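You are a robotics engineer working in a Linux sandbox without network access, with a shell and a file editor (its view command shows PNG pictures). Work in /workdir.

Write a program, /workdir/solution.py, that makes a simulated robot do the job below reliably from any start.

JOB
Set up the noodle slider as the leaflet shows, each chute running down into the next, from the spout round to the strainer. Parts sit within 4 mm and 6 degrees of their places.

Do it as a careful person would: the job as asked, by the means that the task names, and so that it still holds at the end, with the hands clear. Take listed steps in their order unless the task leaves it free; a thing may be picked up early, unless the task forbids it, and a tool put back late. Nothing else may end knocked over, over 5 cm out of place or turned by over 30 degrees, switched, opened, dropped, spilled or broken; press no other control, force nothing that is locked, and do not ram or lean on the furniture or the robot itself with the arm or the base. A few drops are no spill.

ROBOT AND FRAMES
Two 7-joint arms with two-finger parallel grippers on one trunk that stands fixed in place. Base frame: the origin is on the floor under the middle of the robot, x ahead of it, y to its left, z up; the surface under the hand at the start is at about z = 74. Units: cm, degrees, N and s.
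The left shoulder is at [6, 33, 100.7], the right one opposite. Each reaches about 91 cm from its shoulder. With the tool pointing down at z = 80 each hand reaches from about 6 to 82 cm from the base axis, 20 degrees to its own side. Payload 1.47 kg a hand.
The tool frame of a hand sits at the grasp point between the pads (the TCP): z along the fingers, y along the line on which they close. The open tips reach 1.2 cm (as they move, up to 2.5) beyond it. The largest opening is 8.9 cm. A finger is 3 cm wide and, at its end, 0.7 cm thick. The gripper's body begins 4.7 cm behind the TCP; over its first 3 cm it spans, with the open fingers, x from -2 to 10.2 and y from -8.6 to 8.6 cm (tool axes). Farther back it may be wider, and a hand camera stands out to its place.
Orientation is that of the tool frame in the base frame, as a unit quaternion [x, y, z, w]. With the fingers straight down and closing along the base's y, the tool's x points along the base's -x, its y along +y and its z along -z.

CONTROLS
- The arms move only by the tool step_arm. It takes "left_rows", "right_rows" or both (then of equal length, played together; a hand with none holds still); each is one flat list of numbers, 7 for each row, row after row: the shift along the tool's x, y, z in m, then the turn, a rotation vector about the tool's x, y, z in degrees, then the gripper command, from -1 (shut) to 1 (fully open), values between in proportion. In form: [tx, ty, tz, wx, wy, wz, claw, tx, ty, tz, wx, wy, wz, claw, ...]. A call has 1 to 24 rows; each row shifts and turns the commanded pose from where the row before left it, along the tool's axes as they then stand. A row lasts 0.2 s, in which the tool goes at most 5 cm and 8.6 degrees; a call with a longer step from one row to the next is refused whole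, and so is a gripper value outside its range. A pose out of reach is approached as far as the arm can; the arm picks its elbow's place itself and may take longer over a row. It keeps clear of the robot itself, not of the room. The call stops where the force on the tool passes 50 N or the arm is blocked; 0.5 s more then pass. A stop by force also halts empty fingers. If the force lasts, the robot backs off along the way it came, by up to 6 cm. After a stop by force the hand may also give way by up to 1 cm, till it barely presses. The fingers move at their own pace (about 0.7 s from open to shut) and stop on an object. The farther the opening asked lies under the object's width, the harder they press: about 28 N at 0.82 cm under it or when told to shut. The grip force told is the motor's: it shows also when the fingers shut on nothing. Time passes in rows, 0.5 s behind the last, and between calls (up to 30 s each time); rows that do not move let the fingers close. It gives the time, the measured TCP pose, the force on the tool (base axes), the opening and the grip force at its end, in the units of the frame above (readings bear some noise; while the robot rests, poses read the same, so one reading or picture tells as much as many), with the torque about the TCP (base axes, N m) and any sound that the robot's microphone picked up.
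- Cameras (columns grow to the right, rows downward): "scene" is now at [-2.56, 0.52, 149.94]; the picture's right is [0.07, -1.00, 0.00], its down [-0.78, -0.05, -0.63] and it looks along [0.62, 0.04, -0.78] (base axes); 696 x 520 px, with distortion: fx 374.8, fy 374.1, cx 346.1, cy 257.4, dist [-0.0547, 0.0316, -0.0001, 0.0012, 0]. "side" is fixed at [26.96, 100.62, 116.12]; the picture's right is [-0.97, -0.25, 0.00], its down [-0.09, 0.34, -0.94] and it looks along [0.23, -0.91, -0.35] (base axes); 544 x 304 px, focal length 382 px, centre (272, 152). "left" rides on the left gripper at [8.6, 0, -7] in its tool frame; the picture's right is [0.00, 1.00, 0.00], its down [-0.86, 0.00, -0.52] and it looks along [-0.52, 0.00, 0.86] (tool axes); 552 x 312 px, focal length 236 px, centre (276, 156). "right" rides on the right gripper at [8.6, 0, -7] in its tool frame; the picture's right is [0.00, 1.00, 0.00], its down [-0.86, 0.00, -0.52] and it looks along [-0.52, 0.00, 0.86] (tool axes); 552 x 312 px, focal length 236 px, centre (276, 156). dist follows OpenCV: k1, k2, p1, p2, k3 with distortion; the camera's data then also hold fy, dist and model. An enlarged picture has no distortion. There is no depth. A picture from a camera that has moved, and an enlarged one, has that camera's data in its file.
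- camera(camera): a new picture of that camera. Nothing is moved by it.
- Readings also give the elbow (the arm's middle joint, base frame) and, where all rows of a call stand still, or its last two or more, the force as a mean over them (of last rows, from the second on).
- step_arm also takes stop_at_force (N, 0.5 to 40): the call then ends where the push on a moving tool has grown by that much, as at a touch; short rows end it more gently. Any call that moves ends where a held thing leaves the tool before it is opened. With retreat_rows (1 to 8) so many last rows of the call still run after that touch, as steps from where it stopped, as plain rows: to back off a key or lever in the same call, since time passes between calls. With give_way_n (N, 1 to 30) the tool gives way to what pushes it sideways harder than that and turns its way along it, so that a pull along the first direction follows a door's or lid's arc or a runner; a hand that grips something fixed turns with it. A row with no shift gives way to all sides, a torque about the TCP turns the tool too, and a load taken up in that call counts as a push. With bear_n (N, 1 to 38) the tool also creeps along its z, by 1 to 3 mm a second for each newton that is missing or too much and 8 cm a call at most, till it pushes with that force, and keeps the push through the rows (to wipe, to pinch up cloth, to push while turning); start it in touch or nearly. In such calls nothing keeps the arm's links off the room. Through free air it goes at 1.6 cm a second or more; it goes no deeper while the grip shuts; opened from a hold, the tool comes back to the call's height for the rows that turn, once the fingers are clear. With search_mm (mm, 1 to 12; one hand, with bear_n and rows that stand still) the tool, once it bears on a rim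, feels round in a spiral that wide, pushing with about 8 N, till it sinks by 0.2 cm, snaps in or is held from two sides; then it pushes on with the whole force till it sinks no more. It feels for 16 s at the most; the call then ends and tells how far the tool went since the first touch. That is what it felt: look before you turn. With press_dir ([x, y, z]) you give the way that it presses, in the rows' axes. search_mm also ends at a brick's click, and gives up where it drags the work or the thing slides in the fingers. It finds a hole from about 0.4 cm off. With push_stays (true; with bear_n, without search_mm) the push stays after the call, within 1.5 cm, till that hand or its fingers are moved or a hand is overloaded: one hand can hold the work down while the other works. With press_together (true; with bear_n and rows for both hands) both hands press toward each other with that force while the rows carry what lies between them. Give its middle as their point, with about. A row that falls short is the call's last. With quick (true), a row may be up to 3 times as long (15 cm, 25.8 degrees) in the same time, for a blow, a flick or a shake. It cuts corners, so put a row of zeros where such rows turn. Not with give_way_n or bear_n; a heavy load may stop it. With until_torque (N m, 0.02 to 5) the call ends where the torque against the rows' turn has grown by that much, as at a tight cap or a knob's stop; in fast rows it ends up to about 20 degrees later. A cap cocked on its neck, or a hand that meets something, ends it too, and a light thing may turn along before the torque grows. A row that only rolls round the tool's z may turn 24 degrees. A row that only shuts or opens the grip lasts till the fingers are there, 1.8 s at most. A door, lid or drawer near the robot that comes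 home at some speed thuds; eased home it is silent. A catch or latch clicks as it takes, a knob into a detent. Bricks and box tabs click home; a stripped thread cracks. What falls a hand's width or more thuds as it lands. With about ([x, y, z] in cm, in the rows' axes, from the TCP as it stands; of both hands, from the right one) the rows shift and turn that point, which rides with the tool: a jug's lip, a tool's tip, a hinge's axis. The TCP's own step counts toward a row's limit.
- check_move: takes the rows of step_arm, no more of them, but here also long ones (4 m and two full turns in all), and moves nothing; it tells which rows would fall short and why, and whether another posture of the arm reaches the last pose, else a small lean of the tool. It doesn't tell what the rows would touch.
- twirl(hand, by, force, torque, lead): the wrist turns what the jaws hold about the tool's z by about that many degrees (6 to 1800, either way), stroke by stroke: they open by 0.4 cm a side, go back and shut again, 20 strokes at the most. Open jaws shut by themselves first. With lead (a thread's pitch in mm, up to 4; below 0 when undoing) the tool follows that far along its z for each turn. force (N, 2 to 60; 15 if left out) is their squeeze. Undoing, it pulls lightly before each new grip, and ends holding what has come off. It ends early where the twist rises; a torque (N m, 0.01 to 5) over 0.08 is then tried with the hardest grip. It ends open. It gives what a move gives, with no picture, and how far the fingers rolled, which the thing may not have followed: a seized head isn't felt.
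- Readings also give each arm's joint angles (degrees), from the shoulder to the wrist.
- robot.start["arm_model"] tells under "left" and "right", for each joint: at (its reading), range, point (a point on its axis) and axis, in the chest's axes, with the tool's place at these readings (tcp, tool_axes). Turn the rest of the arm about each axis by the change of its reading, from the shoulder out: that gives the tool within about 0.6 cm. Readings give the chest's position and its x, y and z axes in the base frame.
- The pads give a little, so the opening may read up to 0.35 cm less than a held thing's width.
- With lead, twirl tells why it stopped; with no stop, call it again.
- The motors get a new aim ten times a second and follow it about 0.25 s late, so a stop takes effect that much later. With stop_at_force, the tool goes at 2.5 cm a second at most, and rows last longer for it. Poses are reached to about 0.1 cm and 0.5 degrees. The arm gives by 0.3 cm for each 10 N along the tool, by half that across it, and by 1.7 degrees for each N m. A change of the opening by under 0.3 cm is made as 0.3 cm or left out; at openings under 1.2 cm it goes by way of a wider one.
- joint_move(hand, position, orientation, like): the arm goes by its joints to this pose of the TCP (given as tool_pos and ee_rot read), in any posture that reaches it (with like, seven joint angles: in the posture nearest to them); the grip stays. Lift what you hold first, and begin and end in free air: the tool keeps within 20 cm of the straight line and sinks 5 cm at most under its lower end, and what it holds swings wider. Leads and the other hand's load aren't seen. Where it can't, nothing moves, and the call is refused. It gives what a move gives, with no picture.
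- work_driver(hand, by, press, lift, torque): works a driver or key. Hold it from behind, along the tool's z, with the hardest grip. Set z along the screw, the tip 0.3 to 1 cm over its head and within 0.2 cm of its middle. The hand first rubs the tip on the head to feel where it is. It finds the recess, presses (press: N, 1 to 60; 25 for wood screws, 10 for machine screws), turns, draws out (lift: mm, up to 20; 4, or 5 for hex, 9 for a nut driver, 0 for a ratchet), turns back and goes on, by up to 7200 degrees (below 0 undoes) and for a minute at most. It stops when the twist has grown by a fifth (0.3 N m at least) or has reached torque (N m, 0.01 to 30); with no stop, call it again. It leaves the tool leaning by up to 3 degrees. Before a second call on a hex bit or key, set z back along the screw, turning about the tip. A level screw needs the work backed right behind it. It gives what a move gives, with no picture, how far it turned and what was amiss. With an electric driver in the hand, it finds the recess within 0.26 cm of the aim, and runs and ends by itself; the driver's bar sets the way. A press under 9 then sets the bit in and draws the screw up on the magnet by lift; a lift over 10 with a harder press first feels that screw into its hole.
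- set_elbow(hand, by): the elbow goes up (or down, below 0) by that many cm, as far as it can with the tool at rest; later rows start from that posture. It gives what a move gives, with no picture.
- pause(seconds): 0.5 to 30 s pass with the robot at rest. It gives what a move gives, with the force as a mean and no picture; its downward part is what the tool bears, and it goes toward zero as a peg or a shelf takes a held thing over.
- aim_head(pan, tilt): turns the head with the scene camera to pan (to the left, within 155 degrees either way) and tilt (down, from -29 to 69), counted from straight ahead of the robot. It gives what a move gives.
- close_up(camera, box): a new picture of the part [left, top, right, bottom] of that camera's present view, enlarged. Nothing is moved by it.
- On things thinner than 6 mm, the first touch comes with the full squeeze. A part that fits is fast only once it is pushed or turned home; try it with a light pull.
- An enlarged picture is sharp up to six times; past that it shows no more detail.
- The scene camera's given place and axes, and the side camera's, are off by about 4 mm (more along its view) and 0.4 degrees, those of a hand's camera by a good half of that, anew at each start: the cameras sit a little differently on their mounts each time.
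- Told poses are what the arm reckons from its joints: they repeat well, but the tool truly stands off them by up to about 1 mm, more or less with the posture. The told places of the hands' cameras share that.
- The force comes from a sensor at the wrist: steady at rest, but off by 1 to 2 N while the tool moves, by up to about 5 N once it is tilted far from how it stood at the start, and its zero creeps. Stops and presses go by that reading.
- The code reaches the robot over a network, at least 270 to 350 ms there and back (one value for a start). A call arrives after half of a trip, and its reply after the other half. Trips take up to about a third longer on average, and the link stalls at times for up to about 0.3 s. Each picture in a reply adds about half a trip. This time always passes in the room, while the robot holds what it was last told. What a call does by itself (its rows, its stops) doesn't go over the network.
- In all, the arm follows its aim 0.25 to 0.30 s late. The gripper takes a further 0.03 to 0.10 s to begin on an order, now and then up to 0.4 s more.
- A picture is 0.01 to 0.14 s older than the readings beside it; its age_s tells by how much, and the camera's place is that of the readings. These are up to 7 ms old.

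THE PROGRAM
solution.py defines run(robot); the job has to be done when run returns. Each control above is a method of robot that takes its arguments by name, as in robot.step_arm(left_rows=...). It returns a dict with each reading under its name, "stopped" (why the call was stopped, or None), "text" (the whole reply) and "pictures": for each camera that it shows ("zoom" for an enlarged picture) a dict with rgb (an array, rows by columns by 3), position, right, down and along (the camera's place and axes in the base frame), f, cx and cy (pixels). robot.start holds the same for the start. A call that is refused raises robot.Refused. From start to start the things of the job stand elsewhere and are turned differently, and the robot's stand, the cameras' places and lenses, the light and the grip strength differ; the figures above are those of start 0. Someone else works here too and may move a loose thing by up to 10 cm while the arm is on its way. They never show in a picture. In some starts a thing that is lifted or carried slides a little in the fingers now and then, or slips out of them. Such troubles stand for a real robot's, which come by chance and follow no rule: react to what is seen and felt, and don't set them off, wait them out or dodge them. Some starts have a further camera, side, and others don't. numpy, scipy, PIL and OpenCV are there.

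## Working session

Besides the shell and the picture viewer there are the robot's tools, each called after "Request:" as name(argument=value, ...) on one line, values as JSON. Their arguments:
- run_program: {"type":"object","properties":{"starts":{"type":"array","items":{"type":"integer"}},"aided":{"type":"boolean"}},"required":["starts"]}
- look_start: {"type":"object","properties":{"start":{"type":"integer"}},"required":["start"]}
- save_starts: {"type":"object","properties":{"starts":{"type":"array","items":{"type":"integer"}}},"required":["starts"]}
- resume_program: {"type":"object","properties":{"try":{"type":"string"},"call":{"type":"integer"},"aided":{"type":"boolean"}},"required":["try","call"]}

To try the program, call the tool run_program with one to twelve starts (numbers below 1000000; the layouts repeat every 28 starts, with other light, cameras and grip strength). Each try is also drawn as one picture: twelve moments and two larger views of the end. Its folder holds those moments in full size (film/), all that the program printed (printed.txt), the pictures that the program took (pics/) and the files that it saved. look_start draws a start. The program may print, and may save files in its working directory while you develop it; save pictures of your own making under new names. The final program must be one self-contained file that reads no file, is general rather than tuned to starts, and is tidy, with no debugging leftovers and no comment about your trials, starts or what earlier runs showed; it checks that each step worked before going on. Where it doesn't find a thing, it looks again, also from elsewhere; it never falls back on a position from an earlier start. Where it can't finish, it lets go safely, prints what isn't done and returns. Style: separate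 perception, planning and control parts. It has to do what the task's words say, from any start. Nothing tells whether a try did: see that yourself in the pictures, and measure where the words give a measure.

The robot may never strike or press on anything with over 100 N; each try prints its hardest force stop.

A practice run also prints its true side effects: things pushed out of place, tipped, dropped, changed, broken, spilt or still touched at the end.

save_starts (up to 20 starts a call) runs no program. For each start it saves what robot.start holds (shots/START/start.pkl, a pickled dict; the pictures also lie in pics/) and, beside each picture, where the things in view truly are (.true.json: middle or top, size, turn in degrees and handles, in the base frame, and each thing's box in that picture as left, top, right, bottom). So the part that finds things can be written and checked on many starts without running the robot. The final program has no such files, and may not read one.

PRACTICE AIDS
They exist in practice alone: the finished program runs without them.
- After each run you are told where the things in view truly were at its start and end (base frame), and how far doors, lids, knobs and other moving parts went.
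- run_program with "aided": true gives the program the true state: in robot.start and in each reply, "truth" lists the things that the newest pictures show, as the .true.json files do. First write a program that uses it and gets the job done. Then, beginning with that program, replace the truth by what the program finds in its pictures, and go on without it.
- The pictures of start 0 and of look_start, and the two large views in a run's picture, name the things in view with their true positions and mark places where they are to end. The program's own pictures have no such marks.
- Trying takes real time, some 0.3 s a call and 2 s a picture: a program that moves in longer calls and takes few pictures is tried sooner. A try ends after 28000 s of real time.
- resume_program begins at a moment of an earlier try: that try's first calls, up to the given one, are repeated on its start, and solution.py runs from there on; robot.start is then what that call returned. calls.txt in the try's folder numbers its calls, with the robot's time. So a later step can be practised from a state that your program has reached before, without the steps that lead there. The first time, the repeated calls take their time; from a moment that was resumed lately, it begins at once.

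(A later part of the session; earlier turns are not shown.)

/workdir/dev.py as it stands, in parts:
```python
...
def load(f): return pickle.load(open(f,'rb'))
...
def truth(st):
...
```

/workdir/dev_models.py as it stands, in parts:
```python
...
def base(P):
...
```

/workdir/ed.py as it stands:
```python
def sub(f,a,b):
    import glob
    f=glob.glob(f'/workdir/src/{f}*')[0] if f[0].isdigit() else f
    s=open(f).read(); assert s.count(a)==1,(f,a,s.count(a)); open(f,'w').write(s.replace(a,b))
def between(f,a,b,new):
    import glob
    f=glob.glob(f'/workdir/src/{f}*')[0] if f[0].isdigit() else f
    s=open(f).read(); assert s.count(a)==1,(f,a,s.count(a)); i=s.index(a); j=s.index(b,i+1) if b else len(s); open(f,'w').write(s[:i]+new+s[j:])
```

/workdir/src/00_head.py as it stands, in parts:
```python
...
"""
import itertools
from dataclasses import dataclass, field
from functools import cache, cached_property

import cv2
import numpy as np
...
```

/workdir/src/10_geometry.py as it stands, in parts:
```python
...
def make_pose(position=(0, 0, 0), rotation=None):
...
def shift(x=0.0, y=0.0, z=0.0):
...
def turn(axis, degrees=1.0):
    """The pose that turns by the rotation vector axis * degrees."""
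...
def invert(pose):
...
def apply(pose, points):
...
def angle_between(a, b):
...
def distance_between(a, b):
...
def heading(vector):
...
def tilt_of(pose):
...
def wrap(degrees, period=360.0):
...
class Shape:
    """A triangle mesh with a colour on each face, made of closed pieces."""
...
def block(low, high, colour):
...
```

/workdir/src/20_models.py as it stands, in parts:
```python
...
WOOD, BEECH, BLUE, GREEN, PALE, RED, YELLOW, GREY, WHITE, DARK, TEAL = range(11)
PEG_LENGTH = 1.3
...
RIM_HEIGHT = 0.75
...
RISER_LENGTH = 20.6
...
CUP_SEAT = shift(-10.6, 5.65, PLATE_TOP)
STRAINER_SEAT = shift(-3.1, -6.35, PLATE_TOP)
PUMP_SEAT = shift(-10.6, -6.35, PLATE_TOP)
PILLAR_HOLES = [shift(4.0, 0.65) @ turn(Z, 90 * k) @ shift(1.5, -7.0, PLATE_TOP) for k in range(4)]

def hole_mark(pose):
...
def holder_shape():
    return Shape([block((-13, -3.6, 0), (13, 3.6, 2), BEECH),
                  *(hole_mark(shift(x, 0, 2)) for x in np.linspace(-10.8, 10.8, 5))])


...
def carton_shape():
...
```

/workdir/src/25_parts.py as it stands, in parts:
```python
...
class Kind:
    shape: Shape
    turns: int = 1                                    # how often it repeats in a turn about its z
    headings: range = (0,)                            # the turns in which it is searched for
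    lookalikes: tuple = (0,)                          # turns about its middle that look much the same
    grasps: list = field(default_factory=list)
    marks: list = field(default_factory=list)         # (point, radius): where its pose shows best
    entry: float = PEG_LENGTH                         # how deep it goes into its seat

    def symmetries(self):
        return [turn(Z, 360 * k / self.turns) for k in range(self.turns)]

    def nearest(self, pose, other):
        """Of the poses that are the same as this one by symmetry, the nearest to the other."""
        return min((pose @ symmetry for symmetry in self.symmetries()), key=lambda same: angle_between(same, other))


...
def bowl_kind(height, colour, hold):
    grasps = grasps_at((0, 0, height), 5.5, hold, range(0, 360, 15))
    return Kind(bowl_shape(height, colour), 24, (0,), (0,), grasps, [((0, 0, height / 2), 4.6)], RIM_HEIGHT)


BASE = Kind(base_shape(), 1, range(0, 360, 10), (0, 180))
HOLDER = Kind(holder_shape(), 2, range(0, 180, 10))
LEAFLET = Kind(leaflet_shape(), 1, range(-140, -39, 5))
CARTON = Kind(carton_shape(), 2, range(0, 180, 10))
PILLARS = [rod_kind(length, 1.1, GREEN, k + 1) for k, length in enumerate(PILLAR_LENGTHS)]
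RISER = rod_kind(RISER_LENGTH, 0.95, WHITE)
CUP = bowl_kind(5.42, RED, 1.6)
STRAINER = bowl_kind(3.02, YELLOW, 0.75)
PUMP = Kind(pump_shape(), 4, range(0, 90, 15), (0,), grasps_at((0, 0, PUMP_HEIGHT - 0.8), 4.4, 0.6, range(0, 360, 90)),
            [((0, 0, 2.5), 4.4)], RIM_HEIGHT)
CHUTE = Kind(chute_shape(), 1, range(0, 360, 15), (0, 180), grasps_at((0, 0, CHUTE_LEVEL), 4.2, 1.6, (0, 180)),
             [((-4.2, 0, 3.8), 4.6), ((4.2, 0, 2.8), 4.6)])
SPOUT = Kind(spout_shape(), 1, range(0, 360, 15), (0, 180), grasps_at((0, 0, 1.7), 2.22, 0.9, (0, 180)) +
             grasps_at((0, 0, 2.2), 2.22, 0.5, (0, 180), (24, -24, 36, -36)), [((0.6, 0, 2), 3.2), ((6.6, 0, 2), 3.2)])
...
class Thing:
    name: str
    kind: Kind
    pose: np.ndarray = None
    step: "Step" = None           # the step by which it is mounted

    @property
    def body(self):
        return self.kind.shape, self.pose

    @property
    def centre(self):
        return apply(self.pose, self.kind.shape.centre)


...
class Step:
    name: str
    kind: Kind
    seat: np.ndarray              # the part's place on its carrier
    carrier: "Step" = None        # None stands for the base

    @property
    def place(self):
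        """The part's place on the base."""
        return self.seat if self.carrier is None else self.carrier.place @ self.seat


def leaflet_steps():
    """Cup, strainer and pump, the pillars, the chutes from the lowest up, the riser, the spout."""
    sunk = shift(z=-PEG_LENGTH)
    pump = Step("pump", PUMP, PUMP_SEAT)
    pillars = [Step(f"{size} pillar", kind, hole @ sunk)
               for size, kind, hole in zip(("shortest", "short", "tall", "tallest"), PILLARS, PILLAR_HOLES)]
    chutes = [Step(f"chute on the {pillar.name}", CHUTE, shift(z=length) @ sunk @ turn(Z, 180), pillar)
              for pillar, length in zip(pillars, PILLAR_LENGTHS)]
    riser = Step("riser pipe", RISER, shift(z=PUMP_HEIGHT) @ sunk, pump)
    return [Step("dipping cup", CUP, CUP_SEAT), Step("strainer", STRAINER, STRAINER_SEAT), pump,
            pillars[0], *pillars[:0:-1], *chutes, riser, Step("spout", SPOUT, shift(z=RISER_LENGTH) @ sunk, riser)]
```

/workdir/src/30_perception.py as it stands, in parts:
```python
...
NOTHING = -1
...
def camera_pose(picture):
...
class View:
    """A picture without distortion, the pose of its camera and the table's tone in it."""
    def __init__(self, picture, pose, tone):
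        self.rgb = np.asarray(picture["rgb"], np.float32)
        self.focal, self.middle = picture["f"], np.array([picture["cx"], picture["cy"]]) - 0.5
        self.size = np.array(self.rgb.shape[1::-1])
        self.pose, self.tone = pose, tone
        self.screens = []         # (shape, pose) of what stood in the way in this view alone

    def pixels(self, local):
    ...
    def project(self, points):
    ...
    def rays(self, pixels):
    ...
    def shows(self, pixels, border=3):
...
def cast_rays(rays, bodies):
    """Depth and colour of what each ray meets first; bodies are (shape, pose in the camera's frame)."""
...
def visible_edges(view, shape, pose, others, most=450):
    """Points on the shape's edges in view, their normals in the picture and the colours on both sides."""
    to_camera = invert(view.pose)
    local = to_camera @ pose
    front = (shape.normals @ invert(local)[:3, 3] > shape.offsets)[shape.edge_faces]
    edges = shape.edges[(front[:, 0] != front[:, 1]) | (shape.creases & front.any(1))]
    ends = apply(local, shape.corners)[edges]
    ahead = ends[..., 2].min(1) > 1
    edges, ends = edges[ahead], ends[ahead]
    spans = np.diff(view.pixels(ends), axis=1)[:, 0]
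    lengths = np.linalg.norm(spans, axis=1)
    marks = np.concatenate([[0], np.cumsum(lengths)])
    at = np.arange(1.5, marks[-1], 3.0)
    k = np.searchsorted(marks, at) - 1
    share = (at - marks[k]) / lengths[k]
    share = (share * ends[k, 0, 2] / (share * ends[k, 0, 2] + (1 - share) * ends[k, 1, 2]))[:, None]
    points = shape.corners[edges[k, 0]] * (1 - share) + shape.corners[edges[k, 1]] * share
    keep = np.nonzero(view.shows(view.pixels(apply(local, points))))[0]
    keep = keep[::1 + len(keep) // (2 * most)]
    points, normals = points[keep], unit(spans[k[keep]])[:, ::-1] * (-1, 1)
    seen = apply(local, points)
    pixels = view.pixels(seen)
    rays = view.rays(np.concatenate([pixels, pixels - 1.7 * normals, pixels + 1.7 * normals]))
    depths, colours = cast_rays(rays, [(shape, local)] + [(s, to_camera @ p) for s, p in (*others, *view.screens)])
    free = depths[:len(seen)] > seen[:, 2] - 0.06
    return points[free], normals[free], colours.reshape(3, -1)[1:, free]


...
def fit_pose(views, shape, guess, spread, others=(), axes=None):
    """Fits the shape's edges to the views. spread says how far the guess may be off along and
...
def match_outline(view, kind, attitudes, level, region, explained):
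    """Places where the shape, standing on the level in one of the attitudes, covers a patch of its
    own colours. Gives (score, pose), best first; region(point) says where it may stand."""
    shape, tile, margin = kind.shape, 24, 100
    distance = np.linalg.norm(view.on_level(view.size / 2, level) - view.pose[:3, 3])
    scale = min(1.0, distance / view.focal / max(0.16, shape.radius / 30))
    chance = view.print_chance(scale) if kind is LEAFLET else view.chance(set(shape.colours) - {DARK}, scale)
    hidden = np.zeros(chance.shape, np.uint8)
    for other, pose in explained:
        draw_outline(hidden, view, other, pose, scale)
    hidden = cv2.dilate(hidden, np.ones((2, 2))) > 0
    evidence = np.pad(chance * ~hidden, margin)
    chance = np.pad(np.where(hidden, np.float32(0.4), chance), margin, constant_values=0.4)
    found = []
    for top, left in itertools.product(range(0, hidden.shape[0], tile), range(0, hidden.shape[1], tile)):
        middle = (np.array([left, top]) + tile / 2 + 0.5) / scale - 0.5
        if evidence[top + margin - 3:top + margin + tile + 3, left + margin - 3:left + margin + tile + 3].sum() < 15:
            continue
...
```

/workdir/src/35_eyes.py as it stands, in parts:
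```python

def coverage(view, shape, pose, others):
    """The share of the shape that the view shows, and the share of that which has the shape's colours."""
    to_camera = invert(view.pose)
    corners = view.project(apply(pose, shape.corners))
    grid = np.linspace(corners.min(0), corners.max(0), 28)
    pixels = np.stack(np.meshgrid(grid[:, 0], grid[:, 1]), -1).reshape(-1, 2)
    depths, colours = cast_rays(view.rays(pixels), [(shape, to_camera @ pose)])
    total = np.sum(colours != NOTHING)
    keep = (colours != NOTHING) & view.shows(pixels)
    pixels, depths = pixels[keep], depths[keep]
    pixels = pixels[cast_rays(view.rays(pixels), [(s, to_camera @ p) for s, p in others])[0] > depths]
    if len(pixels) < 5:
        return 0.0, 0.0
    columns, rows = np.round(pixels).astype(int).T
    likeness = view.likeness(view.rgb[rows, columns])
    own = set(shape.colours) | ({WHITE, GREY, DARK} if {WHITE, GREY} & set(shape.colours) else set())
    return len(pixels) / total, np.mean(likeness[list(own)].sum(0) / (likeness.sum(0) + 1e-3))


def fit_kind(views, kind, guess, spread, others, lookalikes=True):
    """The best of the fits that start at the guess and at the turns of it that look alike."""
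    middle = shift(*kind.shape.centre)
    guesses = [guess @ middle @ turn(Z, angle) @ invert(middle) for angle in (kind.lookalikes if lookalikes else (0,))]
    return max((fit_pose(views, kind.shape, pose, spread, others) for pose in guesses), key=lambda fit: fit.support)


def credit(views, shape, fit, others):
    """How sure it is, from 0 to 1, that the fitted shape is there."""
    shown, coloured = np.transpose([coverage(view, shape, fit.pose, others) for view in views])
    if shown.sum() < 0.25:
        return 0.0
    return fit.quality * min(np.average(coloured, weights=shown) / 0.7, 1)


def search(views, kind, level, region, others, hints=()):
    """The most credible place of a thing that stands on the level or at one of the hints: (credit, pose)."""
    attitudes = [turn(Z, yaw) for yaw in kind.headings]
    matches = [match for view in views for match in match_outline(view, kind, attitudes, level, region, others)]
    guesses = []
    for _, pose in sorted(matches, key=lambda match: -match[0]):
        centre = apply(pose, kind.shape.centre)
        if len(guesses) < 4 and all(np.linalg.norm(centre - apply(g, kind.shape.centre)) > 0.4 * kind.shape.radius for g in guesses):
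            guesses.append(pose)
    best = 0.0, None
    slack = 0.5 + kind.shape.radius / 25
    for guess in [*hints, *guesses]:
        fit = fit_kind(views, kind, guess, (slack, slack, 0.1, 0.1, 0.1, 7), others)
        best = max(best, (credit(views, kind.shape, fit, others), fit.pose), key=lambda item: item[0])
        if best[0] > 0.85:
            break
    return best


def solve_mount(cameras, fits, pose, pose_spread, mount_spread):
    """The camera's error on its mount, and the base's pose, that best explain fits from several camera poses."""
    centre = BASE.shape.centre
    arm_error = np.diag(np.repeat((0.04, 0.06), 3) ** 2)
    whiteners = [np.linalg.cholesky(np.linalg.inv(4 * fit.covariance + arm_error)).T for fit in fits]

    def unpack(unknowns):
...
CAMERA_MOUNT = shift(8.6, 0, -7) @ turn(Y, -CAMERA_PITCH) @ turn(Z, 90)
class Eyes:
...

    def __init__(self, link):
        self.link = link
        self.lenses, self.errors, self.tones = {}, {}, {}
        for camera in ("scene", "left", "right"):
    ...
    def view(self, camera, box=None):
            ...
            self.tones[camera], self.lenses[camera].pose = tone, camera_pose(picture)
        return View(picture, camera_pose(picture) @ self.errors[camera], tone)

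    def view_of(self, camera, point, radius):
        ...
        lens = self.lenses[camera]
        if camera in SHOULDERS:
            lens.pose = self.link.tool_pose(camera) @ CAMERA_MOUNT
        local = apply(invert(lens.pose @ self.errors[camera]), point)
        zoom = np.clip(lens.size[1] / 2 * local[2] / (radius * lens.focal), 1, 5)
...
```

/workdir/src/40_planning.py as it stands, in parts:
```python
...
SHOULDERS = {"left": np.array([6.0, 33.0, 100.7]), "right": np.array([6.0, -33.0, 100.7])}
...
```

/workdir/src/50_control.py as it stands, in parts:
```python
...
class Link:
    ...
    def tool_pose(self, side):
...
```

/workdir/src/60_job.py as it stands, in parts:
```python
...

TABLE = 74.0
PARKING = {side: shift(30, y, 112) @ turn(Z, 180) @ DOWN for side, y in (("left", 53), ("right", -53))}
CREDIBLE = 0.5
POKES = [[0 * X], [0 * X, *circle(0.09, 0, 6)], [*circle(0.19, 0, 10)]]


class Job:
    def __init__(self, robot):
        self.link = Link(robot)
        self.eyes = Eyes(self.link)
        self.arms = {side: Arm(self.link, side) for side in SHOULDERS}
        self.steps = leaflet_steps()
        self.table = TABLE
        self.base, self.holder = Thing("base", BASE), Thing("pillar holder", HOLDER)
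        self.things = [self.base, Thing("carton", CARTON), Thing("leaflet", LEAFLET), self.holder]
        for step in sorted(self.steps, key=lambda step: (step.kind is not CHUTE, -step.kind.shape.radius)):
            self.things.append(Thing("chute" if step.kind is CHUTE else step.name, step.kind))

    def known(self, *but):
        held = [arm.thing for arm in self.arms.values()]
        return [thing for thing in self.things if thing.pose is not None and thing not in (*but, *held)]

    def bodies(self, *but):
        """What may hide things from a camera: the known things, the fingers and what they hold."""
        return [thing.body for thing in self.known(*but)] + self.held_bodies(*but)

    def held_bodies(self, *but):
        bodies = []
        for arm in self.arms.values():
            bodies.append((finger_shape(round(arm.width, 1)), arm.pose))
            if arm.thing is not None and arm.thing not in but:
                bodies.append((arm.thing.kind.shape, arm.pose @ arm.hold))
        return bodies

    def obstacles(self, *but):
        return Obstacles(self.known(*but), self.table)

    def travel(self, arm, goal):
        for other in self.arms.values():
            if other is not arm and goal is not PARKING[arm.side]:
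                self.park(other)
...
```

View /workdir/start0/pics/000_scene.png

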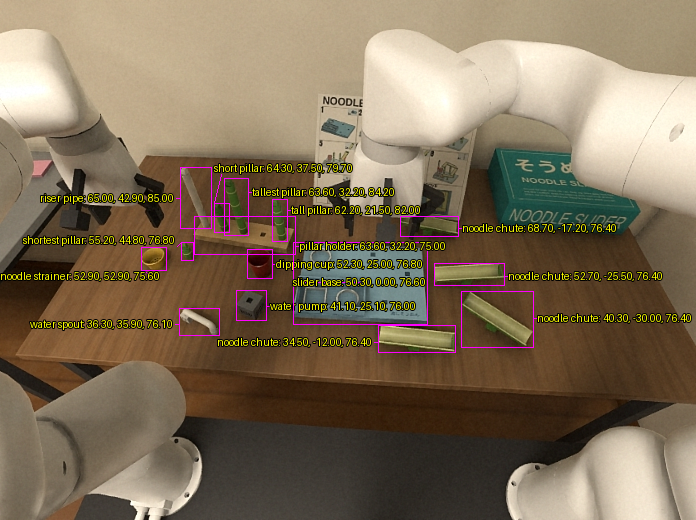

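```bash
cd /workdir && ls tmp | head -80; ls runs/002_start0 runs/002_start0/pics | head -60; ls shots
```

```text
m1.png
m2.png
m3.png
t5_0.txt
t5_1.txt
t5_10.txt
t5_11.txt
t5_12.txt
t5_13.txt
t5_2.txt
t5_3.txt
t5_4.txt
t5_5.txt
t5_6.txt
t5_7.txt
t5_8.txt
t5_9.txt
runs/002_start0:
calls.txt
film
film.png
leaf.pkl
leaf.png
leafhand.pkl
leafhand.png
leafhandz.pkl
leafhandz.png
pics
printed.txt
scene.pkl
scene.png
solution.py

runs/002_start0/pics:
000_left.json
000_left.png
000_right.json
000_right.png
000_scene.json
000_scene.png
000_side.json
000_side.png
002_scene.json
002_scene.png
003_zoom.json
003_zoom.png
005_right.json
005_right.png
006_zoom.json
006_zoom.png
0
1
10
11
12
13
2
3
4
5
6
7
8
9
```

```bash
cd /workdir && sed -n 1,75p runs/021_start6/detail.txt | cut -c1-220; tail -30 runs/021_start6/calls.txt | cut -c1-200
```

```text
[('base', (44.9, 0.2, 76.5, -90)), ('carton', (78.0, -54.4, 78.7, 88)), ('leaflet', (76.9, 1.2, 87.0, -88)), ('pillar ho', (56.7, 35.4, 74.8, 92)), ('chute', (59.5, -29.4, 76.3, -95)), ('chute', (48.6, -27.2, 76.3, -129)
('scene', array([ 0.16, -0.16, -0.22]), array([0.23, 0.1 , 0.07])) ('left', array([ 0.06,  0.08, -0.05]), array([ 0.03,  0.01, -0.03])) ('right', array([-0.08, -0.01, -0.15]), array([ 0.15, -0.04, -0.02])) [45.31 -0.07 7
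[('base', (45.4, -0.1, 76.6, -90)), ('carton', (78.6, -55.1, 78.7, 88)), ('leaflet', (77.4, 0.9, 87.5, -88)), ('pillar ho', (57.5, 35.2, 74.8, 92)), ('chute', (60.2, -29.9, 76.4, -95)), ('chute', (49.1, -27.6, 76.4, -129
== dipping cup call 40 t 100.7
   measure v [19] q 0.80 s 0.36 c 0.80 d[-0.2  -0.14  0.21] r[0.2 0.4 1.6]
   plan right cost 0.0 lean 0 J [ 29  36  46  96 -29  61 112] model J7 94 elbow off 9
   feel False d[-0.08  0.05 -0.05] r[-0.2 -0.3  0.5] F [-0.1, -0.1, 0.0] M [0.03, -0.01, 0.01]
   measure v [20] q 0.81 s 0.30 c 0.81 d[ 0.04 -0.03  0.05] r[-0.2 -0.4  0.8]
   opening 0.00 -> 5.52 F [0.1, -0.2, -0.2]
   seat v [21, 22] q 0.68 s 0.29 c -1.00 d[-0.09 -0.19  0.18] r[-0.1  0.2  0.3]
   hold v [23] q 0.38 s 0.13 c 0.38 d[ 0.09 -0.04 -0.1 ] r[-0.1 -0.2  0.2]
   hold v [24] q 0.50 s 0.21 c 0.50 d[ 0.02 -0.02 -0.01] r[-0.2 -0.2  0.5]
   lowered [ 0.01 -0.07  0.09] call 63 [0.04, -0.03, 0.0]
   poke True [ 0.13  0.07 -0.  ] [0.1 0.6 7.1]
   opening 7.12 -> 7.17 F [0.0, -0.2, -0.2]
   left at J [ 15  41  40  81 -27  68  89] model J7 74 elbow off 8
   measure v [25] q 0.72 s 0.25 c 0.72 d[-0.19 -0.08  0.07] r[0.1 0.5 1.2]
   MISS 0.09 cm 0.3 deg
== strainer call 68 t 157.7
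   measure v [26] q 1.00 s 0.53 c 1.00 d[-0.13 -0.08  0.23] r[-0.1 -0.2 -0.2]
   plan right cost 2.9 lean 12 J [ 28  62  64  76 -49  65 -31] model J7 -61 elbow off 15
   feel False d[-0.03  0.11 -0.05] r[0.  0.2 0.1] F [0.1, -0.1, 0.0] M [0.06, 0.02, 0.02]
   measure v [27] q 0.99 s 0.45 c 0.99 d[-0.01 -0.01 -0.04] r[-0.2  0.1  0.2]
   opening 0.00 -> 5.43 F [0.3, -0.2, -0.5]
   seat v [28, 29] q 0.79 s 0.34 c -1.00 d[-0.05  0.12 -0.05] r[-0.  -0.1 -0.3]
   hold v [30] q 0.64 s 0.25 c 0.64 d[-0.03  0.02 -0.13] r[-0.  -0.1 -0.1]
   hold v [31] q 0.43 s 0.19 c 0.43 d[-0.01  0.01  0.02] r[0.  0.1 0.5]
   lowered [-0.02  0.02  0.03] call 92 [0.07, 0.03, 0.02]
   poke True [0.04 0.07 0.24] [-0.7  0.   7.6]
   opening 5.83 -> 5.77 F [0.0, -0.6, 0.0]
   left at J [-32  52  86 118 -45  64 -60] model J7 -104 elbow off 23
   measure v [32] q 0.78 s 0.25 c 0.78 d[-0.12 -0.2   0.05] r[-2.7  1.3  0.2]
   MISS 0.30 cm 3.6 deg
== pump call 97 t 213.6
   measure v [33] q 0.99 s 0.51 c 0.99 d[-0.18 -0.12  0.07] r[-0.1 -0.3 -0.2]
   plan right cost 2.4 lean 12 J [ 17  49  39  75 -44  61  68] model J7 52 elbow off 8
   feel False d[0.03 0.02 0.02] r[0.1 0.  0.4] F [0.0, 0.1, 0.1] M [0.0, 0.04, 0.0]
   measure v [34] q 0.91 s 0.32 c 0.91 d[-0.02  0.03  0.06] r[-0.   0.2  0.2]
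   opening 0.00 -> 4.4 F [0.0, -0.2, 0.1]
   seat v [35, 36] q 0.69 s 0.25 c -1.00 d[-0.02 -0.11 -0.03] r[-0.  -0.1 -0. ]
   hold v [37] q 0.98 s 0.45 c 0.98 d[ 0.13 -0.06 -0.08] r[-0.   0.3  0.1]
   hold v [38] q 0.80 s 0.23 c 0.80 d[ 0.02  0.01 -0.  ] r[ 0.2 -0.7  0.2]
   lowered [-0.02 -0.01  0.04] call 116 [0.0, 0.05, 0.0]
   poke False [ 0.03 -0.01  1.15] [-0.2  0.  -1. ]
   hold v [39] q 0.79 s 0.23 c 0.79 d[ 0. -0.  0.] r[-0.1 -0.   0. ]
   lowered [ 0.01 -0.01 -0.01] call 122 [-0.01, -0.02, 0.0]
   poke True [ 0.08  0.11 -0.11] [-0.1 -0.5  4.2]
   opening 4.80 -> 4.76 F [-0.4, -0.1, 0.0]
   left at J [ 11  22  51 115 -36  50  82] model J7 68 elbow off 8
   measure v [40] q 0.64 s 0.23 c 0.64 d[-0.12 -0.12  0.02] r[-0.1 -0.1 -0. ]
   MISS 0.10 cm 0.5 deg
== shortest pillar call 127 t 270.8
   measure v [41] q 0.78 s 0.38 c 0.78 d[ 0.09  0.05 -0.06] r[-0.   0.1 -0.8]
   plan left cost 1.4 lean 0 J [ 34 -32 -60 152 -36  51 -42] model J7 -69 elbow off 14
   feel False d[-0.05 -0.09 -0.05] r[ 0.2 -0.3 -0.1] F [0.1, 0.3, -0.7] M [-0.04, 0.02, 0.01]
   measure v [42] q 0.69 s 0.25 c 0.69 d[-0.03  0.01 -0.03] r[-0.1 -0.1  0.3]
   opening 0.00 -> 2.21 F [0.0, 0.1, -0.4]
   seat v [43, 44] q 0.74 s 0.42 c -1.00 d[ 0.25  0.32 -0.17] r[ 0.1 -0.   0.2]
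   hold v [45] q 0.62 s 0.19 c 0.62 d[-0.03  0.    0.09] r[-0.1  0.4 -1.1]
   hold v [46] q 0.40 s 0.13 c 0.40 d[-0.   -0.01 -0.02] r[ 0.  -0.1  0.5]
   lowered [ 0.08 -0.02 -0.01] call 152 [-0.02, -0.02, 0.0]
   poke True [ 0.01 -0.04  0.09] [-4.7  4.9 12.4]
   opening 3.81 -> 3.84 F [0.0, 0.1, -0.1]
   left at J [ 64  15 -16 118   5  47  32] model J7 35 elbow off 2
   measure v [47] q 0.57 s 0.20 c 0.55 d[ 0.02 -0.05  0.05] r[ 0.   1.  -0.6]
   MISS 0.19 cm 0.7 deg
== tallest pillar call 157 t 330.5
   measure v [48, 49] q 0.58 s 0.22 c 0.58 d[-0.03 -0.03  0.1 ] r[-0.1 -0.  15.6]
   plan left cost 0.0 lean 0 J [ 36  10 -41 103   7  70 -21] model J7 -16 elbow off 3
   feel False d[-0.08  0.03  0.03] r[-0.   0.2  0.3] F [0.0, 0.3, -0.2] M [-0.05, 0.0, 0.0]
   measure v [50, 51] q 0.52 s 0.16 c 0.52 d[-0.02  0.01  0.02] r[0.  0.1 0.1]
   opening 0.00 -> 2.21 F [0.0, 0.1, -0.2]
   seat v [52, 53] q 0.43 s 0.38 c -1.00 d[-0.   -0.07  0.07] r[-0.  -0.1  0. ]
   hold v [54, 55] q 0.54 s 0.19 c 0.54 d[-0.07  0.03  0.08] r[-0.1  0.2  0.1]
   hold v [56, 57] q 0.41 s 0.12 c 0.41 d[ 0.    0.01 -0.  ] r[ 0.  -0.  -0.3]
420 793.9 s close_up
421 795.8 s step_arm
422 799.7 s step_arm
423 800.0 s close_up
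424 800.6 s close_up
425 802.0 s step_arm
426 803.8 s step_arm
427 806.3 s step_arm
428 811.9 s step_arm
429 817.0 s step_arm
430 817.4 s close_up
431 819.4 s step_arm
432 819.8 s close_up
433 820.5 s close_up
434 821.0 s close_up
435 823.3 s step_arm
436 824.5 s step_arm
437 825.0 s close_up
438 825.6 s close_up
439 827.6 s step_arm
440 829.1 s step_arm
441 830.6 s step_arm
442 832.1 s step_arm
443 834.4 s step_arm
444 837.4 s step_arm
445 839.1 s step_arm
446 842.1 s step_arm
447 842.6 s close_up
448 843.1 s close_up
449 849.2 s step_arm
```

View /workdir/runs/002_start0/leaf.png

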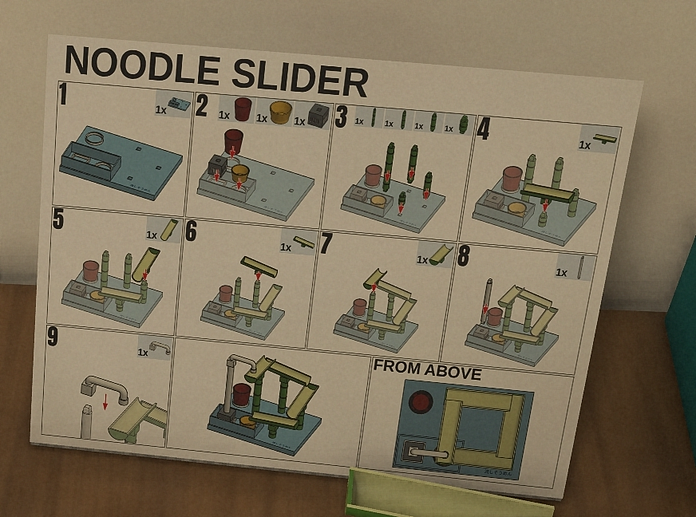

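View /workdir/runs/021_start6/film.png

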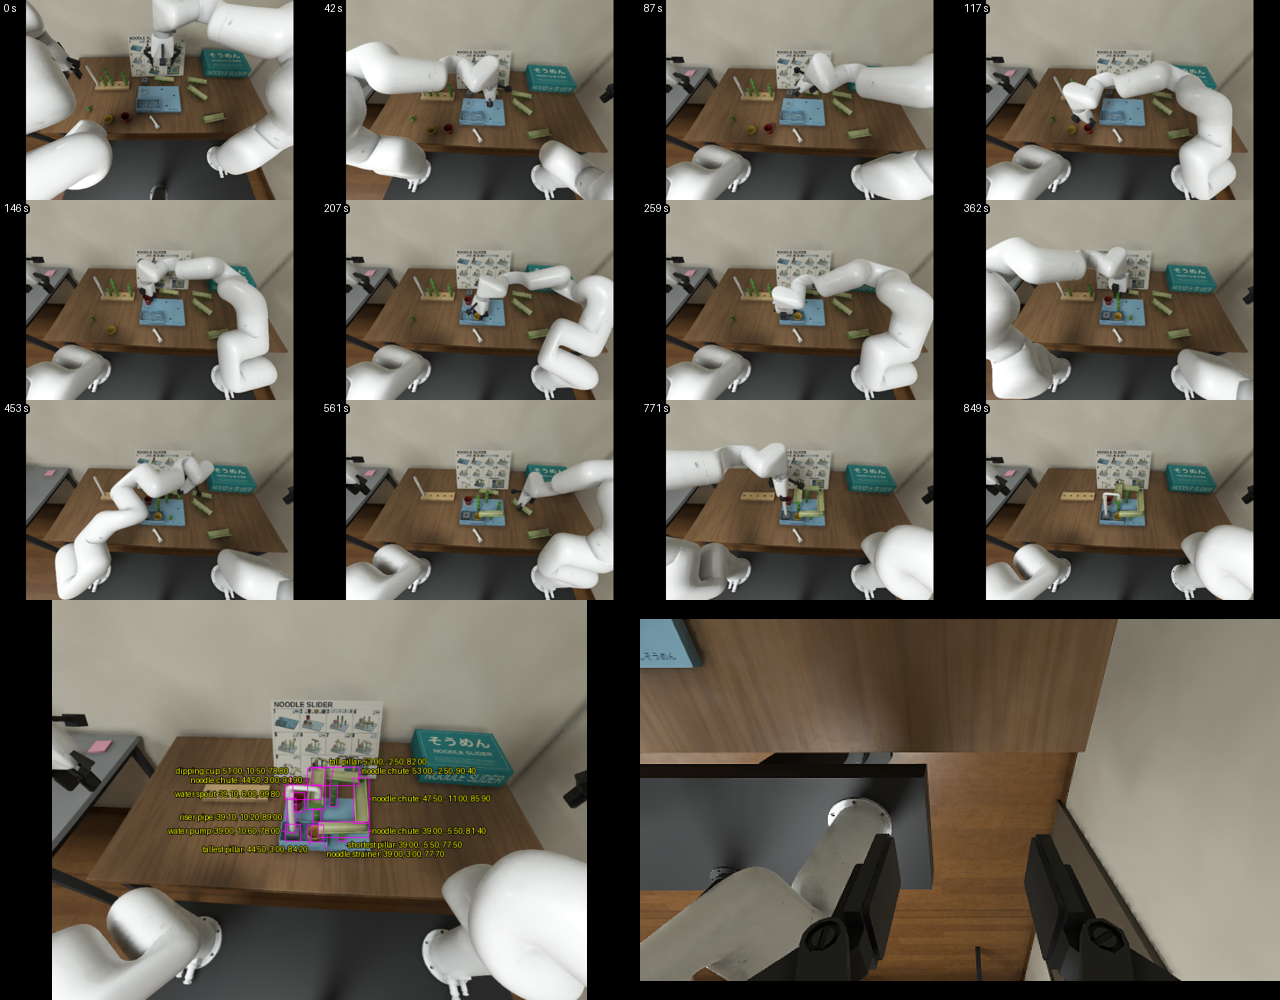

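```bash
cd /workdir && cat > t10.py <<'E'
from dev import *
for st in range(14):
    T=truth(st); b=[t for t in T if t['name']=='slider base'][0]
    print(st,[(t['name'],t['foot_top_z'][0]) for t in T if t['foot_top_z'][0]>75.5], len(T))
for d in sorted(glob.glob('runs/021_start*')):
    tr=[e for e in load(d+'/log.pkl') if e[0]=='truth']
    last={}
    for e in tr:
        for t in (e[2] if isinstance(e[2],list) else e[2]['things']): last[t['name']]=t
    print(d); 
    for n in ('noodle strainer','dipping cup'): print('  ',{k:v for k,v in last[n].items() if k not in('box','name')})
E
python t10.py; grep -h -A14 "== strainer" runs/021_start*/detail.txt | grep -E "poke|MISS"
```

```text
0 [] 15
1 [] 16
2 [] 16
3 [] 16
4 [] 16
5 [] 16
6 [] 16
7 [] 16
8 [] 16
9 [] 15
10 [] 16
11 [] 14
12 [] 15
13 [] 15
runs/021_start2
   {'centre': [43.9, 3.2, 77.6], 'size': [5.6, 5.3, 3.2], 'yaw': -63.0, 'tilt': 0, 'foot_top_z': [76.0, 79.2]}
   {'centre': [56.0, 10.7, 78.8], 'size': [5.6, 5.3, 5.5], 'yaw': -26.0, 'tilt': 0, 'foot_top_z': [76.0, 81.5]}
runs/021_start3
   {'centre': [38.9, -1.9, 77.6], 'size': [5.6, 5.3, 3.2], 'yaw': -151.0, 'tilt': 0, 'foot_top_z': [76.0, 79.2]}
   {'centre': [50.9, 5.5, 78.8], 'size': [5.6, 5.3, 5.5], 'yaw': 170.0, 'tilt': 0, 'foot_top_z': [76.0, 81.5]}
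runs/021_start4
   {'centre': [39.0, 8.2, 77.6], 'size': [5.6, 5.3, 3.2], 'yaw': 179.0, 'tilt': 0, 'foot_top_z': [76.0, 79.2]}
   {'centre': [51.1, 15.6, 78.8], 'size': [5.6, 5.3, 5.5], 'yaw': -21.0, 'tilt': 0, 'foot_top_z': [76.0, 81.5]}
runs/021_start5
   {'centre': [44.1, 3.1, 77.6], 'size': [5.6, 5.3, 3.2], 'yaw': -11.0, 'tilt': 0, 'foot_top_z': [76.0, 79.2]}
   {'centre': [56.1, 10.6, 78.8], 'size': [5.6, 5.3, 5.5], 'yaw': -87.0, 'tilt': 0, 'foot_top_z': [76.0, 81.5]}
runs/021_start6
   {'centre': [39.0, 3.0, 77.7], 'size': [5.6, 5.3, 3.2], 'yaw': 93.0, 'tilt': 4, 'foot_top_z': [75.9, 79.6]}
   {'centre': [51.0, 10.5, 78.8], 'size': [5.6, 5.3, 5.5], 'yaw': -76.0, 'tilt': 0, 'foot_top_z': [76.0, 81.5]}
runs/021_start7
   {'centre': [39.0, 3.2, 77.6], 'size': [5.6, 5.3, 3.2], 'yaw': -81.0, 'tilt': 0, 'foot_top_z': [76.0, 79.2]}
   {'centre': [51.0, 10.6, 78.8], 'size': [5.6, 5.3, 5.5], 'yaw': -70.0, 'tilt': 0, 'foot_top_z': [76.0, 81.5]}
   poke True [ 0.06 -0.    0.08] [-0.5  2.2  5.9]
   MISS 0.14 cm 0.2 deg
   poke True [ 0.07 -0.05  0.  ] [ 1.  -0.3  4.4]
   MISS 0.15 cm 2.0 deg
   poke False [-0.03  0.07  0.91] [ 0.1  0.2 -0.4]
   poke True [-0.06 -0.06  0.09] [-3.2  2.1  7.5]
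   poke True [-0.01 -0.08  0.13] [-4.6  2.8  9.4]
   MISS 0.20 cm 0.2 deg
   poke True [0.04 0.07 0.24] [-0.7  0.   7.6]
   MISS 0.30 cm 3.6 deg
   poke True [ 0.01 -0.07  0.13] [-1.9  0.3  6.6]
   MISS 0.18 cm 0.1 deg
```

```bash
cd /workdir && cp -r src tmp/src_021 && cat > e1.py <<'E'
from ed import *
sub('00','''import itertools
from dataclasses import dataclass, field
''','''import itertools
from collections import Counter
from contextlib import suppress
from dataclasses import dataclass, field, replace
''')
# parts
sub('25','''    entry: float = PEG_LENGTH                         # how deep it goes into its seat
''','''    entry: float = PEG_LENGTH                         # how deep it goes into its seat
    play: float = 0.17                                # how far off it may come down and still go in
''')
sub('25','''[((0, 0, height / 2), 4.6)], RIM_HEIGHT)''','''[((0, 0, height / 2), 4.6)], RIM_HEIGHT, 0.1)''')
sub('25','''            [((0, 0, 2.5), 4.4)], RIM_HEIGHT)''','''            [((0, 0, 2.5), 4.4)], RIM_HEIGHT, 0.08)''')
sub('25','''    pose: np.ndarray = None
    step: "Step" = None           # the step by which it is mounted
''','''    pose: np.ndarray = None       # as last seen
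    step: "Step" = None           # the step by which it is mounted
    lost: bool = True
    held: bool = False
''')
# perception: screens
sub('30','''        self.screens = []         # (shape, pose) of what stood in the way in this view alone
''','''        self.screens = []         # (shape, pose) of the fingers and what they held at the time

    def hiders(self, shape, others):
        """What may hide the shape, in the camera's frame."""
        to_camera = invert(self.pose)
        return [(s, to_camera @ p) for s, p in (*others, *(screen for screen in self.screens if screen[0] is not shape))]
''')
sub('30','''    to_camera = invert(view.pose)
    local = to_camera @ pose
''','''    local = invert(view.pose) @ pose
''')
sub('30','''[(shape, local)] + [(s, to_camera @ p) for s, p in (*others, *view.screens)])''','''[(shape, local), *view.hiders(shape, others)])''')
sub('30','''    for other, pose in explained:
        draw_outline''','''    for other, pose in (*explained, *view.screens):
        draw_outline''')
between('35','def coverage(','def fit_kind','''def shown_colours(view, shape, pose, others):
    """The share of the shape that the view shows, and the share of that which has the shape's colours."""
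    corners = view.project(apply(pose, shape.corners))
    grid = np.linspace(corners.min(0), corners.max(0), 28)
    pixels = np.stack(np.meshgrid(grid[:, 0], grid[:, 1]), -1).reshape(-1, 2)
    depths, colours = cast_rays(view.rays(pixels), [(shape, invert(view.pose) @ pose)])
    total = np.sum(colours != NOTHING)
    keep = (colours != NOTHING) & view.shows(pixels)
    pixels, depths = pixels[keep], depths[keep]
    pixels = pixels[cast_rays(view.rays(pixels), view.hiders(shape, others))[0] > depths]
    if len(pixels) < 5:
        return 0.0, 0.0
    columns, rows = np.round(pixels).astype(int).T
    likeness = view.likeness(view.rgb[rows, columns])
    own = set(shape.colours) | ({WHITE, GREY, DARK} if {WHITE, GREY} & set(shape.colours) else set())
    return len(pixels) / total, np.mean(likeness[list(own)].sum(0) / (likeness.sum(0) + 1e-3))


def coverage(views, shape, pose, others):
    """The same over several views."""
    shown, coloured = np.transpose([shown_colours(view, shape, pose, others) for view in views])
    return shown.max(), np.average(coloured, weights=shown + 1e-9)


''')
between('35','def credit(','def search','''def credit(views, shape, fit, others):
    """How sure it is, from 0 to 1, that the fitted shape is there."""
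    shown, coloured = coverage(views, shape, fit.pose, others)
    return min(fit.quality, 2 * fit.firmness) * min(coloured / 0.7, 1) if shown > 0.2 else 0.0


''')
between('35','def search(','def solve_mount','''def likely_places(views, kind, level, region, others):
    """Guesses, best first and apart from each other, for a thing that stands on the level."""
    attitudes = [turn(Z, yaw) for yaw in kind.headings]
    matches = [match for view in views for match in match_outline(view, kind, attitudes, level, region, others)]
    centres = []
    for _, pose in sorted(matches, key=lambda match: -match[0]):
        centre = apply(pose, kind.shape.centre)
        if len(centres) < 4 and all(np.linalg.norm(centre - other) > 0.4 * kind.shape.radius for other in centres):
            centres.append(centre)
            yield pose


''')
sub('35','''    def __init__(self, link):
        self.link = link
''','''    def __init__(self, link, arms):
        self.link, self.arms = link, arms
''')
sub('35','''        return View(picture, camera_pose(picture) @ self.errors[camera], tone)
''','''        view = View(picture, camera_pose(picture) @ self.errors[camera], tone)
        view.screens = [body for arm in self.arms.values() for body in arm.bodies]
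        return view
''')
sub('35','''        if camera in SHOULDERS:
            lens.pose = self.link.tool_pose(camera) @ CAMERA_MOUNT
''','''        if camera in self.arms:
            lens.pose = self.arms[camera].pose @ CAMERA_MOUNT
''')
open('src/38_scene.py','w').write('''

TABLE = 74.0
CREDIBLE = 0.5


def upright(pose):
    return make_pose(pose[:3, 3]) @ turn(Z, heading(pose[:, 0]))


class Scene:
    """What is known of the things on the table, and how views bring it up to date."""

    def __init__(self, steps):
        self.steps, self.table = steps, TABLE
        self.base, self.holder = Thing("base", BASE), Thing("pillar holder", HOLDER)
        self.fixtures = [self.base, Thing("carton", CARTON), Thing("leaflet", LEAFLET), self.holder]
        self.parts = [Thing("chute" if step.kind is CHUTE else step.name, step.kind)
                      for step in sorted(steps, key=lambda step: (step.kind is not CHUTE, -step.kind.shape.radius))]

    def placed(self, *but):
        """The things that stand somewhere; a lost one counts as being where it was last seen."""
        return [t for t in self.fixtures + self.parts if t.pose is not None and not t.held and t not in but]

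    def bodies(self, *but):
        return [thing.body for thing in self.placed(*but) if not thing.lost]

    def loose(self, kind):
        return [part for part in self.parts if part.kind is kind and part.step is None and not part.lost]

    def part_of(self, step):
        return next((part for part in self.parts if part.step is step and not part.lost), None)

    def undone(self):
        return [step for step in self.steps if self.part_of(step) is None]

    def carrier_of(self, step):
        return self.part_of(step.carrier) if step.carrier else self.base

    def place_of(self, step):
        """Where the part has to go: onto its carrier as that stands, turned as the leaflet shows."""
        meant, seat = self.base.pose @ step.place, self.carrier_of(step).pose @ step.seat
        return make_pose(seat[:3, 3], (meant if angle_between(meant, seat) < 1.5 else seat)[:3, :3])

    def on_table(self, point, margin=0):
        if self.base.pose is None:
            return 25 < point[0] < 80 and abs(point[1]) < 40
        return self.front + margin < point[0] < self.front + 74 - margin and abs(point[1]) < 75 - margin

    def update(self, views):
        """Checks the known things in a wide view and the closer ones after it, and searches for the lost."""
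        for things in (self.fixtures, self.parts):
            suited = {thing: views[:1] if thing.kind.shape.radius > 17 else views[1:] for thing in things}
            for thing in things:
                if not (thing.lost or thing.held):
                    self.review(thing, suited[thing])
            for thing in things:
                if thing.lost:
                    self.find(thing, suited[thing])

    def review(self, thing, views):
        shape, others = thing.kind.shape, self.bodies(thing)
        shown, coloured = coverage(views, shape, thing.pose, others)
        if shown < 0.4 or thing.step and coloured > 0.6:
            return
        fit = fit_pose(views, shape, thing.pose, (0.5, 0.5, 0.1, 0.1, 0.1, 2), others)
        if credit(views, shape, fit, others) < thing.kind.credible:
            thing.lost = True
        elif thing.step is None and distance_between(fit.pose, thing.pose) > 0.35:
            self.relocate(thing, fit.pose)

    def relocate(self, thing, pose):
        if thing is self.base and thing.pose is not None:
            for part in self.parts:
                if part.step:
                    part.pose = pose @ invert(thing.pose) @ part.pose
        thing.pose, thing.lost = pose, False

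    def find(self, thing, views):
        """Searches where the thing was, in its seat, in the holder, and then all over the table."""
        kind, others = thing.kind, self.bodies()
        for step in self.undone():
            if step.kind is kind and self.base.pose is not None and self.carrier_of(step):
                fit = fit_pose(views, kind.shape, self.place_of(step) @ step.sag, (0.3, 0.3, 0.2, 1, 1, 1), others)
                if credit(views, kind.shape, fit, others) > 0.6 and self.sits_right(step, fit.pose):
                    thing.pose, thing.step, thing.lost = fit.pose, step, False
                    return
        hints = [] if thing.pose is None or thing.step else [thing.pose]
        if kind in RODS and not self.holder.lost:
            hints += [self.holder.pose @ hole @ shift(z=-PEG_LENGTH) for hole in HOLDER_HOLES]
        best, slack = (kind.credible, None), 0.5 + kind.shape.radius / 25
        for guess in itertools.chain(hints, likely_places(views, kind, self.table, self.on_table, others)):
            if not self.taken(guess):
                fit = fit_kind(views, kind, guess, (slack, slack, 0.1, 0.1, 0.1, 7), others)
                sure = credit(views, kind.shape, fit, others)
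                if sure > best[0] and not self.taken(fit.pose):
                    best = sure, fit.pose
                if best[0] > 0.85:
                    break
        if best[1] is not None:
            thing.step = None
            self.relocate(thing, upright(best[1]))

    def taken(self, pose):
        return any(distance_between(pose, part.pose) < 1.5 for part in self.parts if not (part.lost or part.held))

    def sits_right(self, step, pose):
        """Whether a part in this pose is down in its seat and stands as it should."""
        place = step.kind.nearest(self.place_of(step) @ step.sag, pose)
        offset = apply(pose, step.kind.shape.centre) - apply(place, step.kind.shape.centre)
        twist = 0 if step.kind.turns > 4 else abs(wrap(heading(pose[:, 0]) - heading(place[:, 0])))
        return offset[2] < 0.35 and np.linalg.norm(offset[:2]) < 0.55 and tilt_of(invert(place) @ pose) < 3.2 and twist < 5

    def measure(self, thing, views, spread, lookalikes=False):
        """Fits the thing to close views; tells whether it is about where it was."""
        others = self.bodies(thing)
        fit = fit_kind(views, thing.kind, thing.pose, spread, others, lookalikes)
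        thing.lost = credit(views, thing.kind.shape, fit, others) < 0.35
        if not thing.lost:
            thing.pose = fit.pose
        return not thing.lost

    def measure_seat(self, step, views, seat):
        """Fits the carrier to close views of the seat; tells whether it is about where it was."""
        carrier = self.carrier_of(step)
        spread = (0.2, 0.2, 0.15, 0.1, 0.1, 0.3 if carrier is self.base else 2)
        fit = fit_pose(views, carrier.kind.shape, carrier.pose, spread, self.bodies(carrier), axes=shift(*seat))
        if min(fit.quality, 2 * fit.firmness) > 0.33:
            carrier.pose = fit.pose
        return carrier.pose is fit.pose

    def measure_hold(self, kind, views, tool, hold):
        """A held part's pose in the tool frame, which may have slid from the given one; None if it doesn't show."""
        others, best = self.bodies(), None
        for slack in (1, 3, 7):
            spread = slack * np.array([0.15, 0.08, 0.15, 1, 1.5, 1.5])
            fit = fit_pose(views, kind.shape, tool @ hold, spread, others, axes=tool @ shift(z=1.5))
            if best is None or fit.support > 1.1 * best.support:
                best = fit
        return invert(tool) @ best.pose if credit(views, kind.shape, best, others) > 0.28 else None
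''')
sub('38','''        return self.front + margin < point[0] < self.front + 74 - margin and abs(point[1]) < 75 - margin
''','''        x, y, _ = point - self.base.centre
        return margin - 26 < x < 47 - margin and abs(y) < 75 - margin
''')
sub('20','''PILLAR_HOLES =''','''HOLDER_HOLES = [shift(x, 0, 2) for x in np.linspace(-10.8, 10.8, 5)]
PILLAR_HOLES =''')
sub('20','''    return Shape([block((-13, -3.6, 0), (13, 3.6, 2), BEECH),
                  *(hole_mark(shift(x, 0, 2)) for x in np.linspace(-10.8, 10.8, 5))])''','''    return Shape([block((-13, -3.6, 0), (13, 3.6, 2), BEECH), *map(hole_mark, HOLDER_HOLES)])''')
sub('25','''    play: float = 0.17                                # how far off it may come down and still go in
''','''    play: float = 0.17                                # how far off it may come down and still go in
    credible: float = 0.5                             # the least credit at which it counts as found
''')
sub('25','''HOLDER = Kind(holder_shape(), 2, range(0, 180, 10))''','''HOLDER = Kind(holder_shape(), 2, range(0, 180, 10), credible=0.3)''')
sub('25','''CARTON = Kind(carton_shape(), 2, range(0, 180, 10))''','''CARTON = Kind(carton_shape(), 2, range(0, 180, 10), credible=0.4)''')
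sub('25','''CUP = bowl_kind''','''RODS = [*PILLARS, RISER]
CUP = bowl_kind''')
sub('25','''    carrier: "Step" = None        # None stands for the base
''','''    carrier: "Step" = None        # None stands for the base
    sag: np.ndarray = field(default_factory=shift)    # how its own weight tips it in the play of the pegs
''')
sub('25','''    return [Step("dipping cup", CUP, CUP_SEAT), Step("strainer", STRAINER, STRAINER_SEAT), pump,
            pillars[0], *pillars[:0:-1], *chutes, riser, Step("spout", SPOUT, shift(z=RISER_LENGTH) @ sunk, riser)]''','''    spout = Step("spout", SPOUT, shift(z=RISER_LENGTH) @ sunk, riser, shift(0.55) @ turn(Y, 4.5))
    return [Step("dipping cup", CUP, CUP_SEAT), Step("strainer", STRAINER, STRAINER_SEAT), pump,
            pillars[0], *pillars[:0:-1], *chutes, riser, spout]
''')
sub('38','''CREDIBLE = 0.5
''','')
E
python e1.py; python - <<'E'
import sys; sys.path.insert(0,'/workdir')
import glob
from dev import *
for d in ('021_start6','021_start2','021_start4'):
    tr=[e for e in load('runs/'+d+'/log.pkl') if e[0]=='truth']
    last={}
    for e in tr:
        for t in (e[2] if isinstance(e[2],list) else e[2]['things']): last[t['name']]=t
    print(d); 
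    for n in ('water spout','riser pipe','water pump'): print('  ',{k:v for k,v in last[n].items() if k not in('box','name')})
print(SPOUT.shape.centre)
E
tail -22 runs/021_start6/detail.txt | cut -c1-150
```

```text
021_start6
   {'centre': [39.1, 6.0, 99.8], 'size': [9.6, 2.2, 4.1], 'yaw': -90.0, 'tilt': 5, 'foot_top_z': [97.4, 102.2]}
   {'centre': [39.1, 10.2, 89.0], 'size': [1.9, 1.9, 20.6], 'yaw': -90.0, 'tilt': 2, 'foot_top_z': [78.7, 99.4]}
   {'centre': [39.0, 10.6, 78.0], 'size': [4.4, 4.4, 4.0], 'yaw': 0.0, 'tilt': 0, 'foot_top_z': [76.0, 80.0]}
021_start2
   {'centre': [32.6, 13.6, 76.1], 'size': [9.6, 2.2, 4.1], 'yaw': 23.0, 'tilt': 0, 'foot_top_z': [74.0, 78.1]}
   {'centre': [59.5, 42.3, 85.0], 'size': [1.9, 1.9, 20.6], 'yaw': -90.0, 'tilt': 0, 'foot_top_z': [74.7, 95.3]}
   {'centre': [43.9, 10.7, 78.0], 'size': [4.4, 4.4, 4.0], 'yaw': -1.0, 'tilt': 0, 'foot_top_z': [76.0, 80.0]}
021_start4
   {'centre': [25.3, 22.3, 76.1], 'size': [9.6, 2.2, 4.1], 'yaw': -96.0, 'tilt': 0, 'foot_top_z': [74.0, 78.1]}
   {'centre': [58.7, 48.1, 85.0], 'size': [1.9, 1.9, 20.6], 'yaw': -91.0, 'tilt': 0, 'foot_top_z': [74.7, 95.3]}
   {'centre': [38.9, 15.7, 78.0], 'size': [4.4, 4.4, 4.0], 'yaw': 180.0, 'tilt': 0, 'foot_top_z': [76.0, 80.0]}
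[3.7  0.   1.98]
   hold v [142, 143] q 0.81 s 0.31 c 0.69 d[ 0.03 -0.01  0.01] r[-0.  -0.1  0.1]
   lowered [-0.02  0.02  0.04] call 410 [-0.05, 0.03, 0.0]
   poke True [ 0.04 -0.03  0.21] [-0.5  0.7  5.3]
   opening 3.48 -> 3.44 F [0.2, 0.2, -0.6]
   left at J [ 66 -18 -28 120  -9  76 -47] model J7 -55 elbow off 5
   measure v [144, 145] q 0.95 s 0.58 c 0.71 d[ 0.07  0.02 -0.02] r[ 0.1  0.1 -0.2]
   MISS 0.14 cm 0.1 deg
== spout call 416 t 781.4
   measure v [146, 147] q 0.97 s 0.57 c 0.94 d[ 0.    0.06 -0.12] r[ 0.  -0.1  0.2]
   plan left cost 4.3 lean 0 J [ 54  -7   7 148   1  39  94] model J7 94 elbow off 0
   feel False d[ 0.02 -0.   -0.02] r[-0.1 -0.1 -0.4] F [0.3, 0.1, -0.6] M [-0.04, 0.03, 0.0]
   measure v [148, 149] q 1.00 s 0.62 c 1.00 d[-0.01 -0.02  0.06] r[ 0.  -0.1  0. ]
   opening 0.00 -> 2.21 F [0.0, -0.1, 1.3]
   seat v [150, 151] q 0.91 s 0.51 c -1.00 d[-0.02  0.02 -0.15] r[-0.2 -0.   0.1]
   hold v [152, 153] q 0.96 s 0.55 c 0.96 d[ 0.02 -0.02  0.04] r[-0.1  0.   0.1]
   hold v [154, 155] q 0.93 s 0.47 c 0.93 d[0.   0.01 0.  ] r[ 0.1 -0.1  0.1]
   lowered [0.02 0.01 0.06] call 442 [-0.05, 0.07, 0.0]
   poke True [ 0.02 -0.   -0.03] [-0.1  0.2  3.2]
   opening 3.81 -> 3.84 F [0.3, 0.3, -0.6]
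   left at J [ 79 -20 -37 114 -12  82 -44] model J7 -56 elbow off 7
   measure v [156, 157] q 0.59 s 0.27 c 0.38 d[-0.03 -0.09 -0.22] r[ 0.8  0.7 -0. ]
   MISS 0.40 cm 1.0 deg
```

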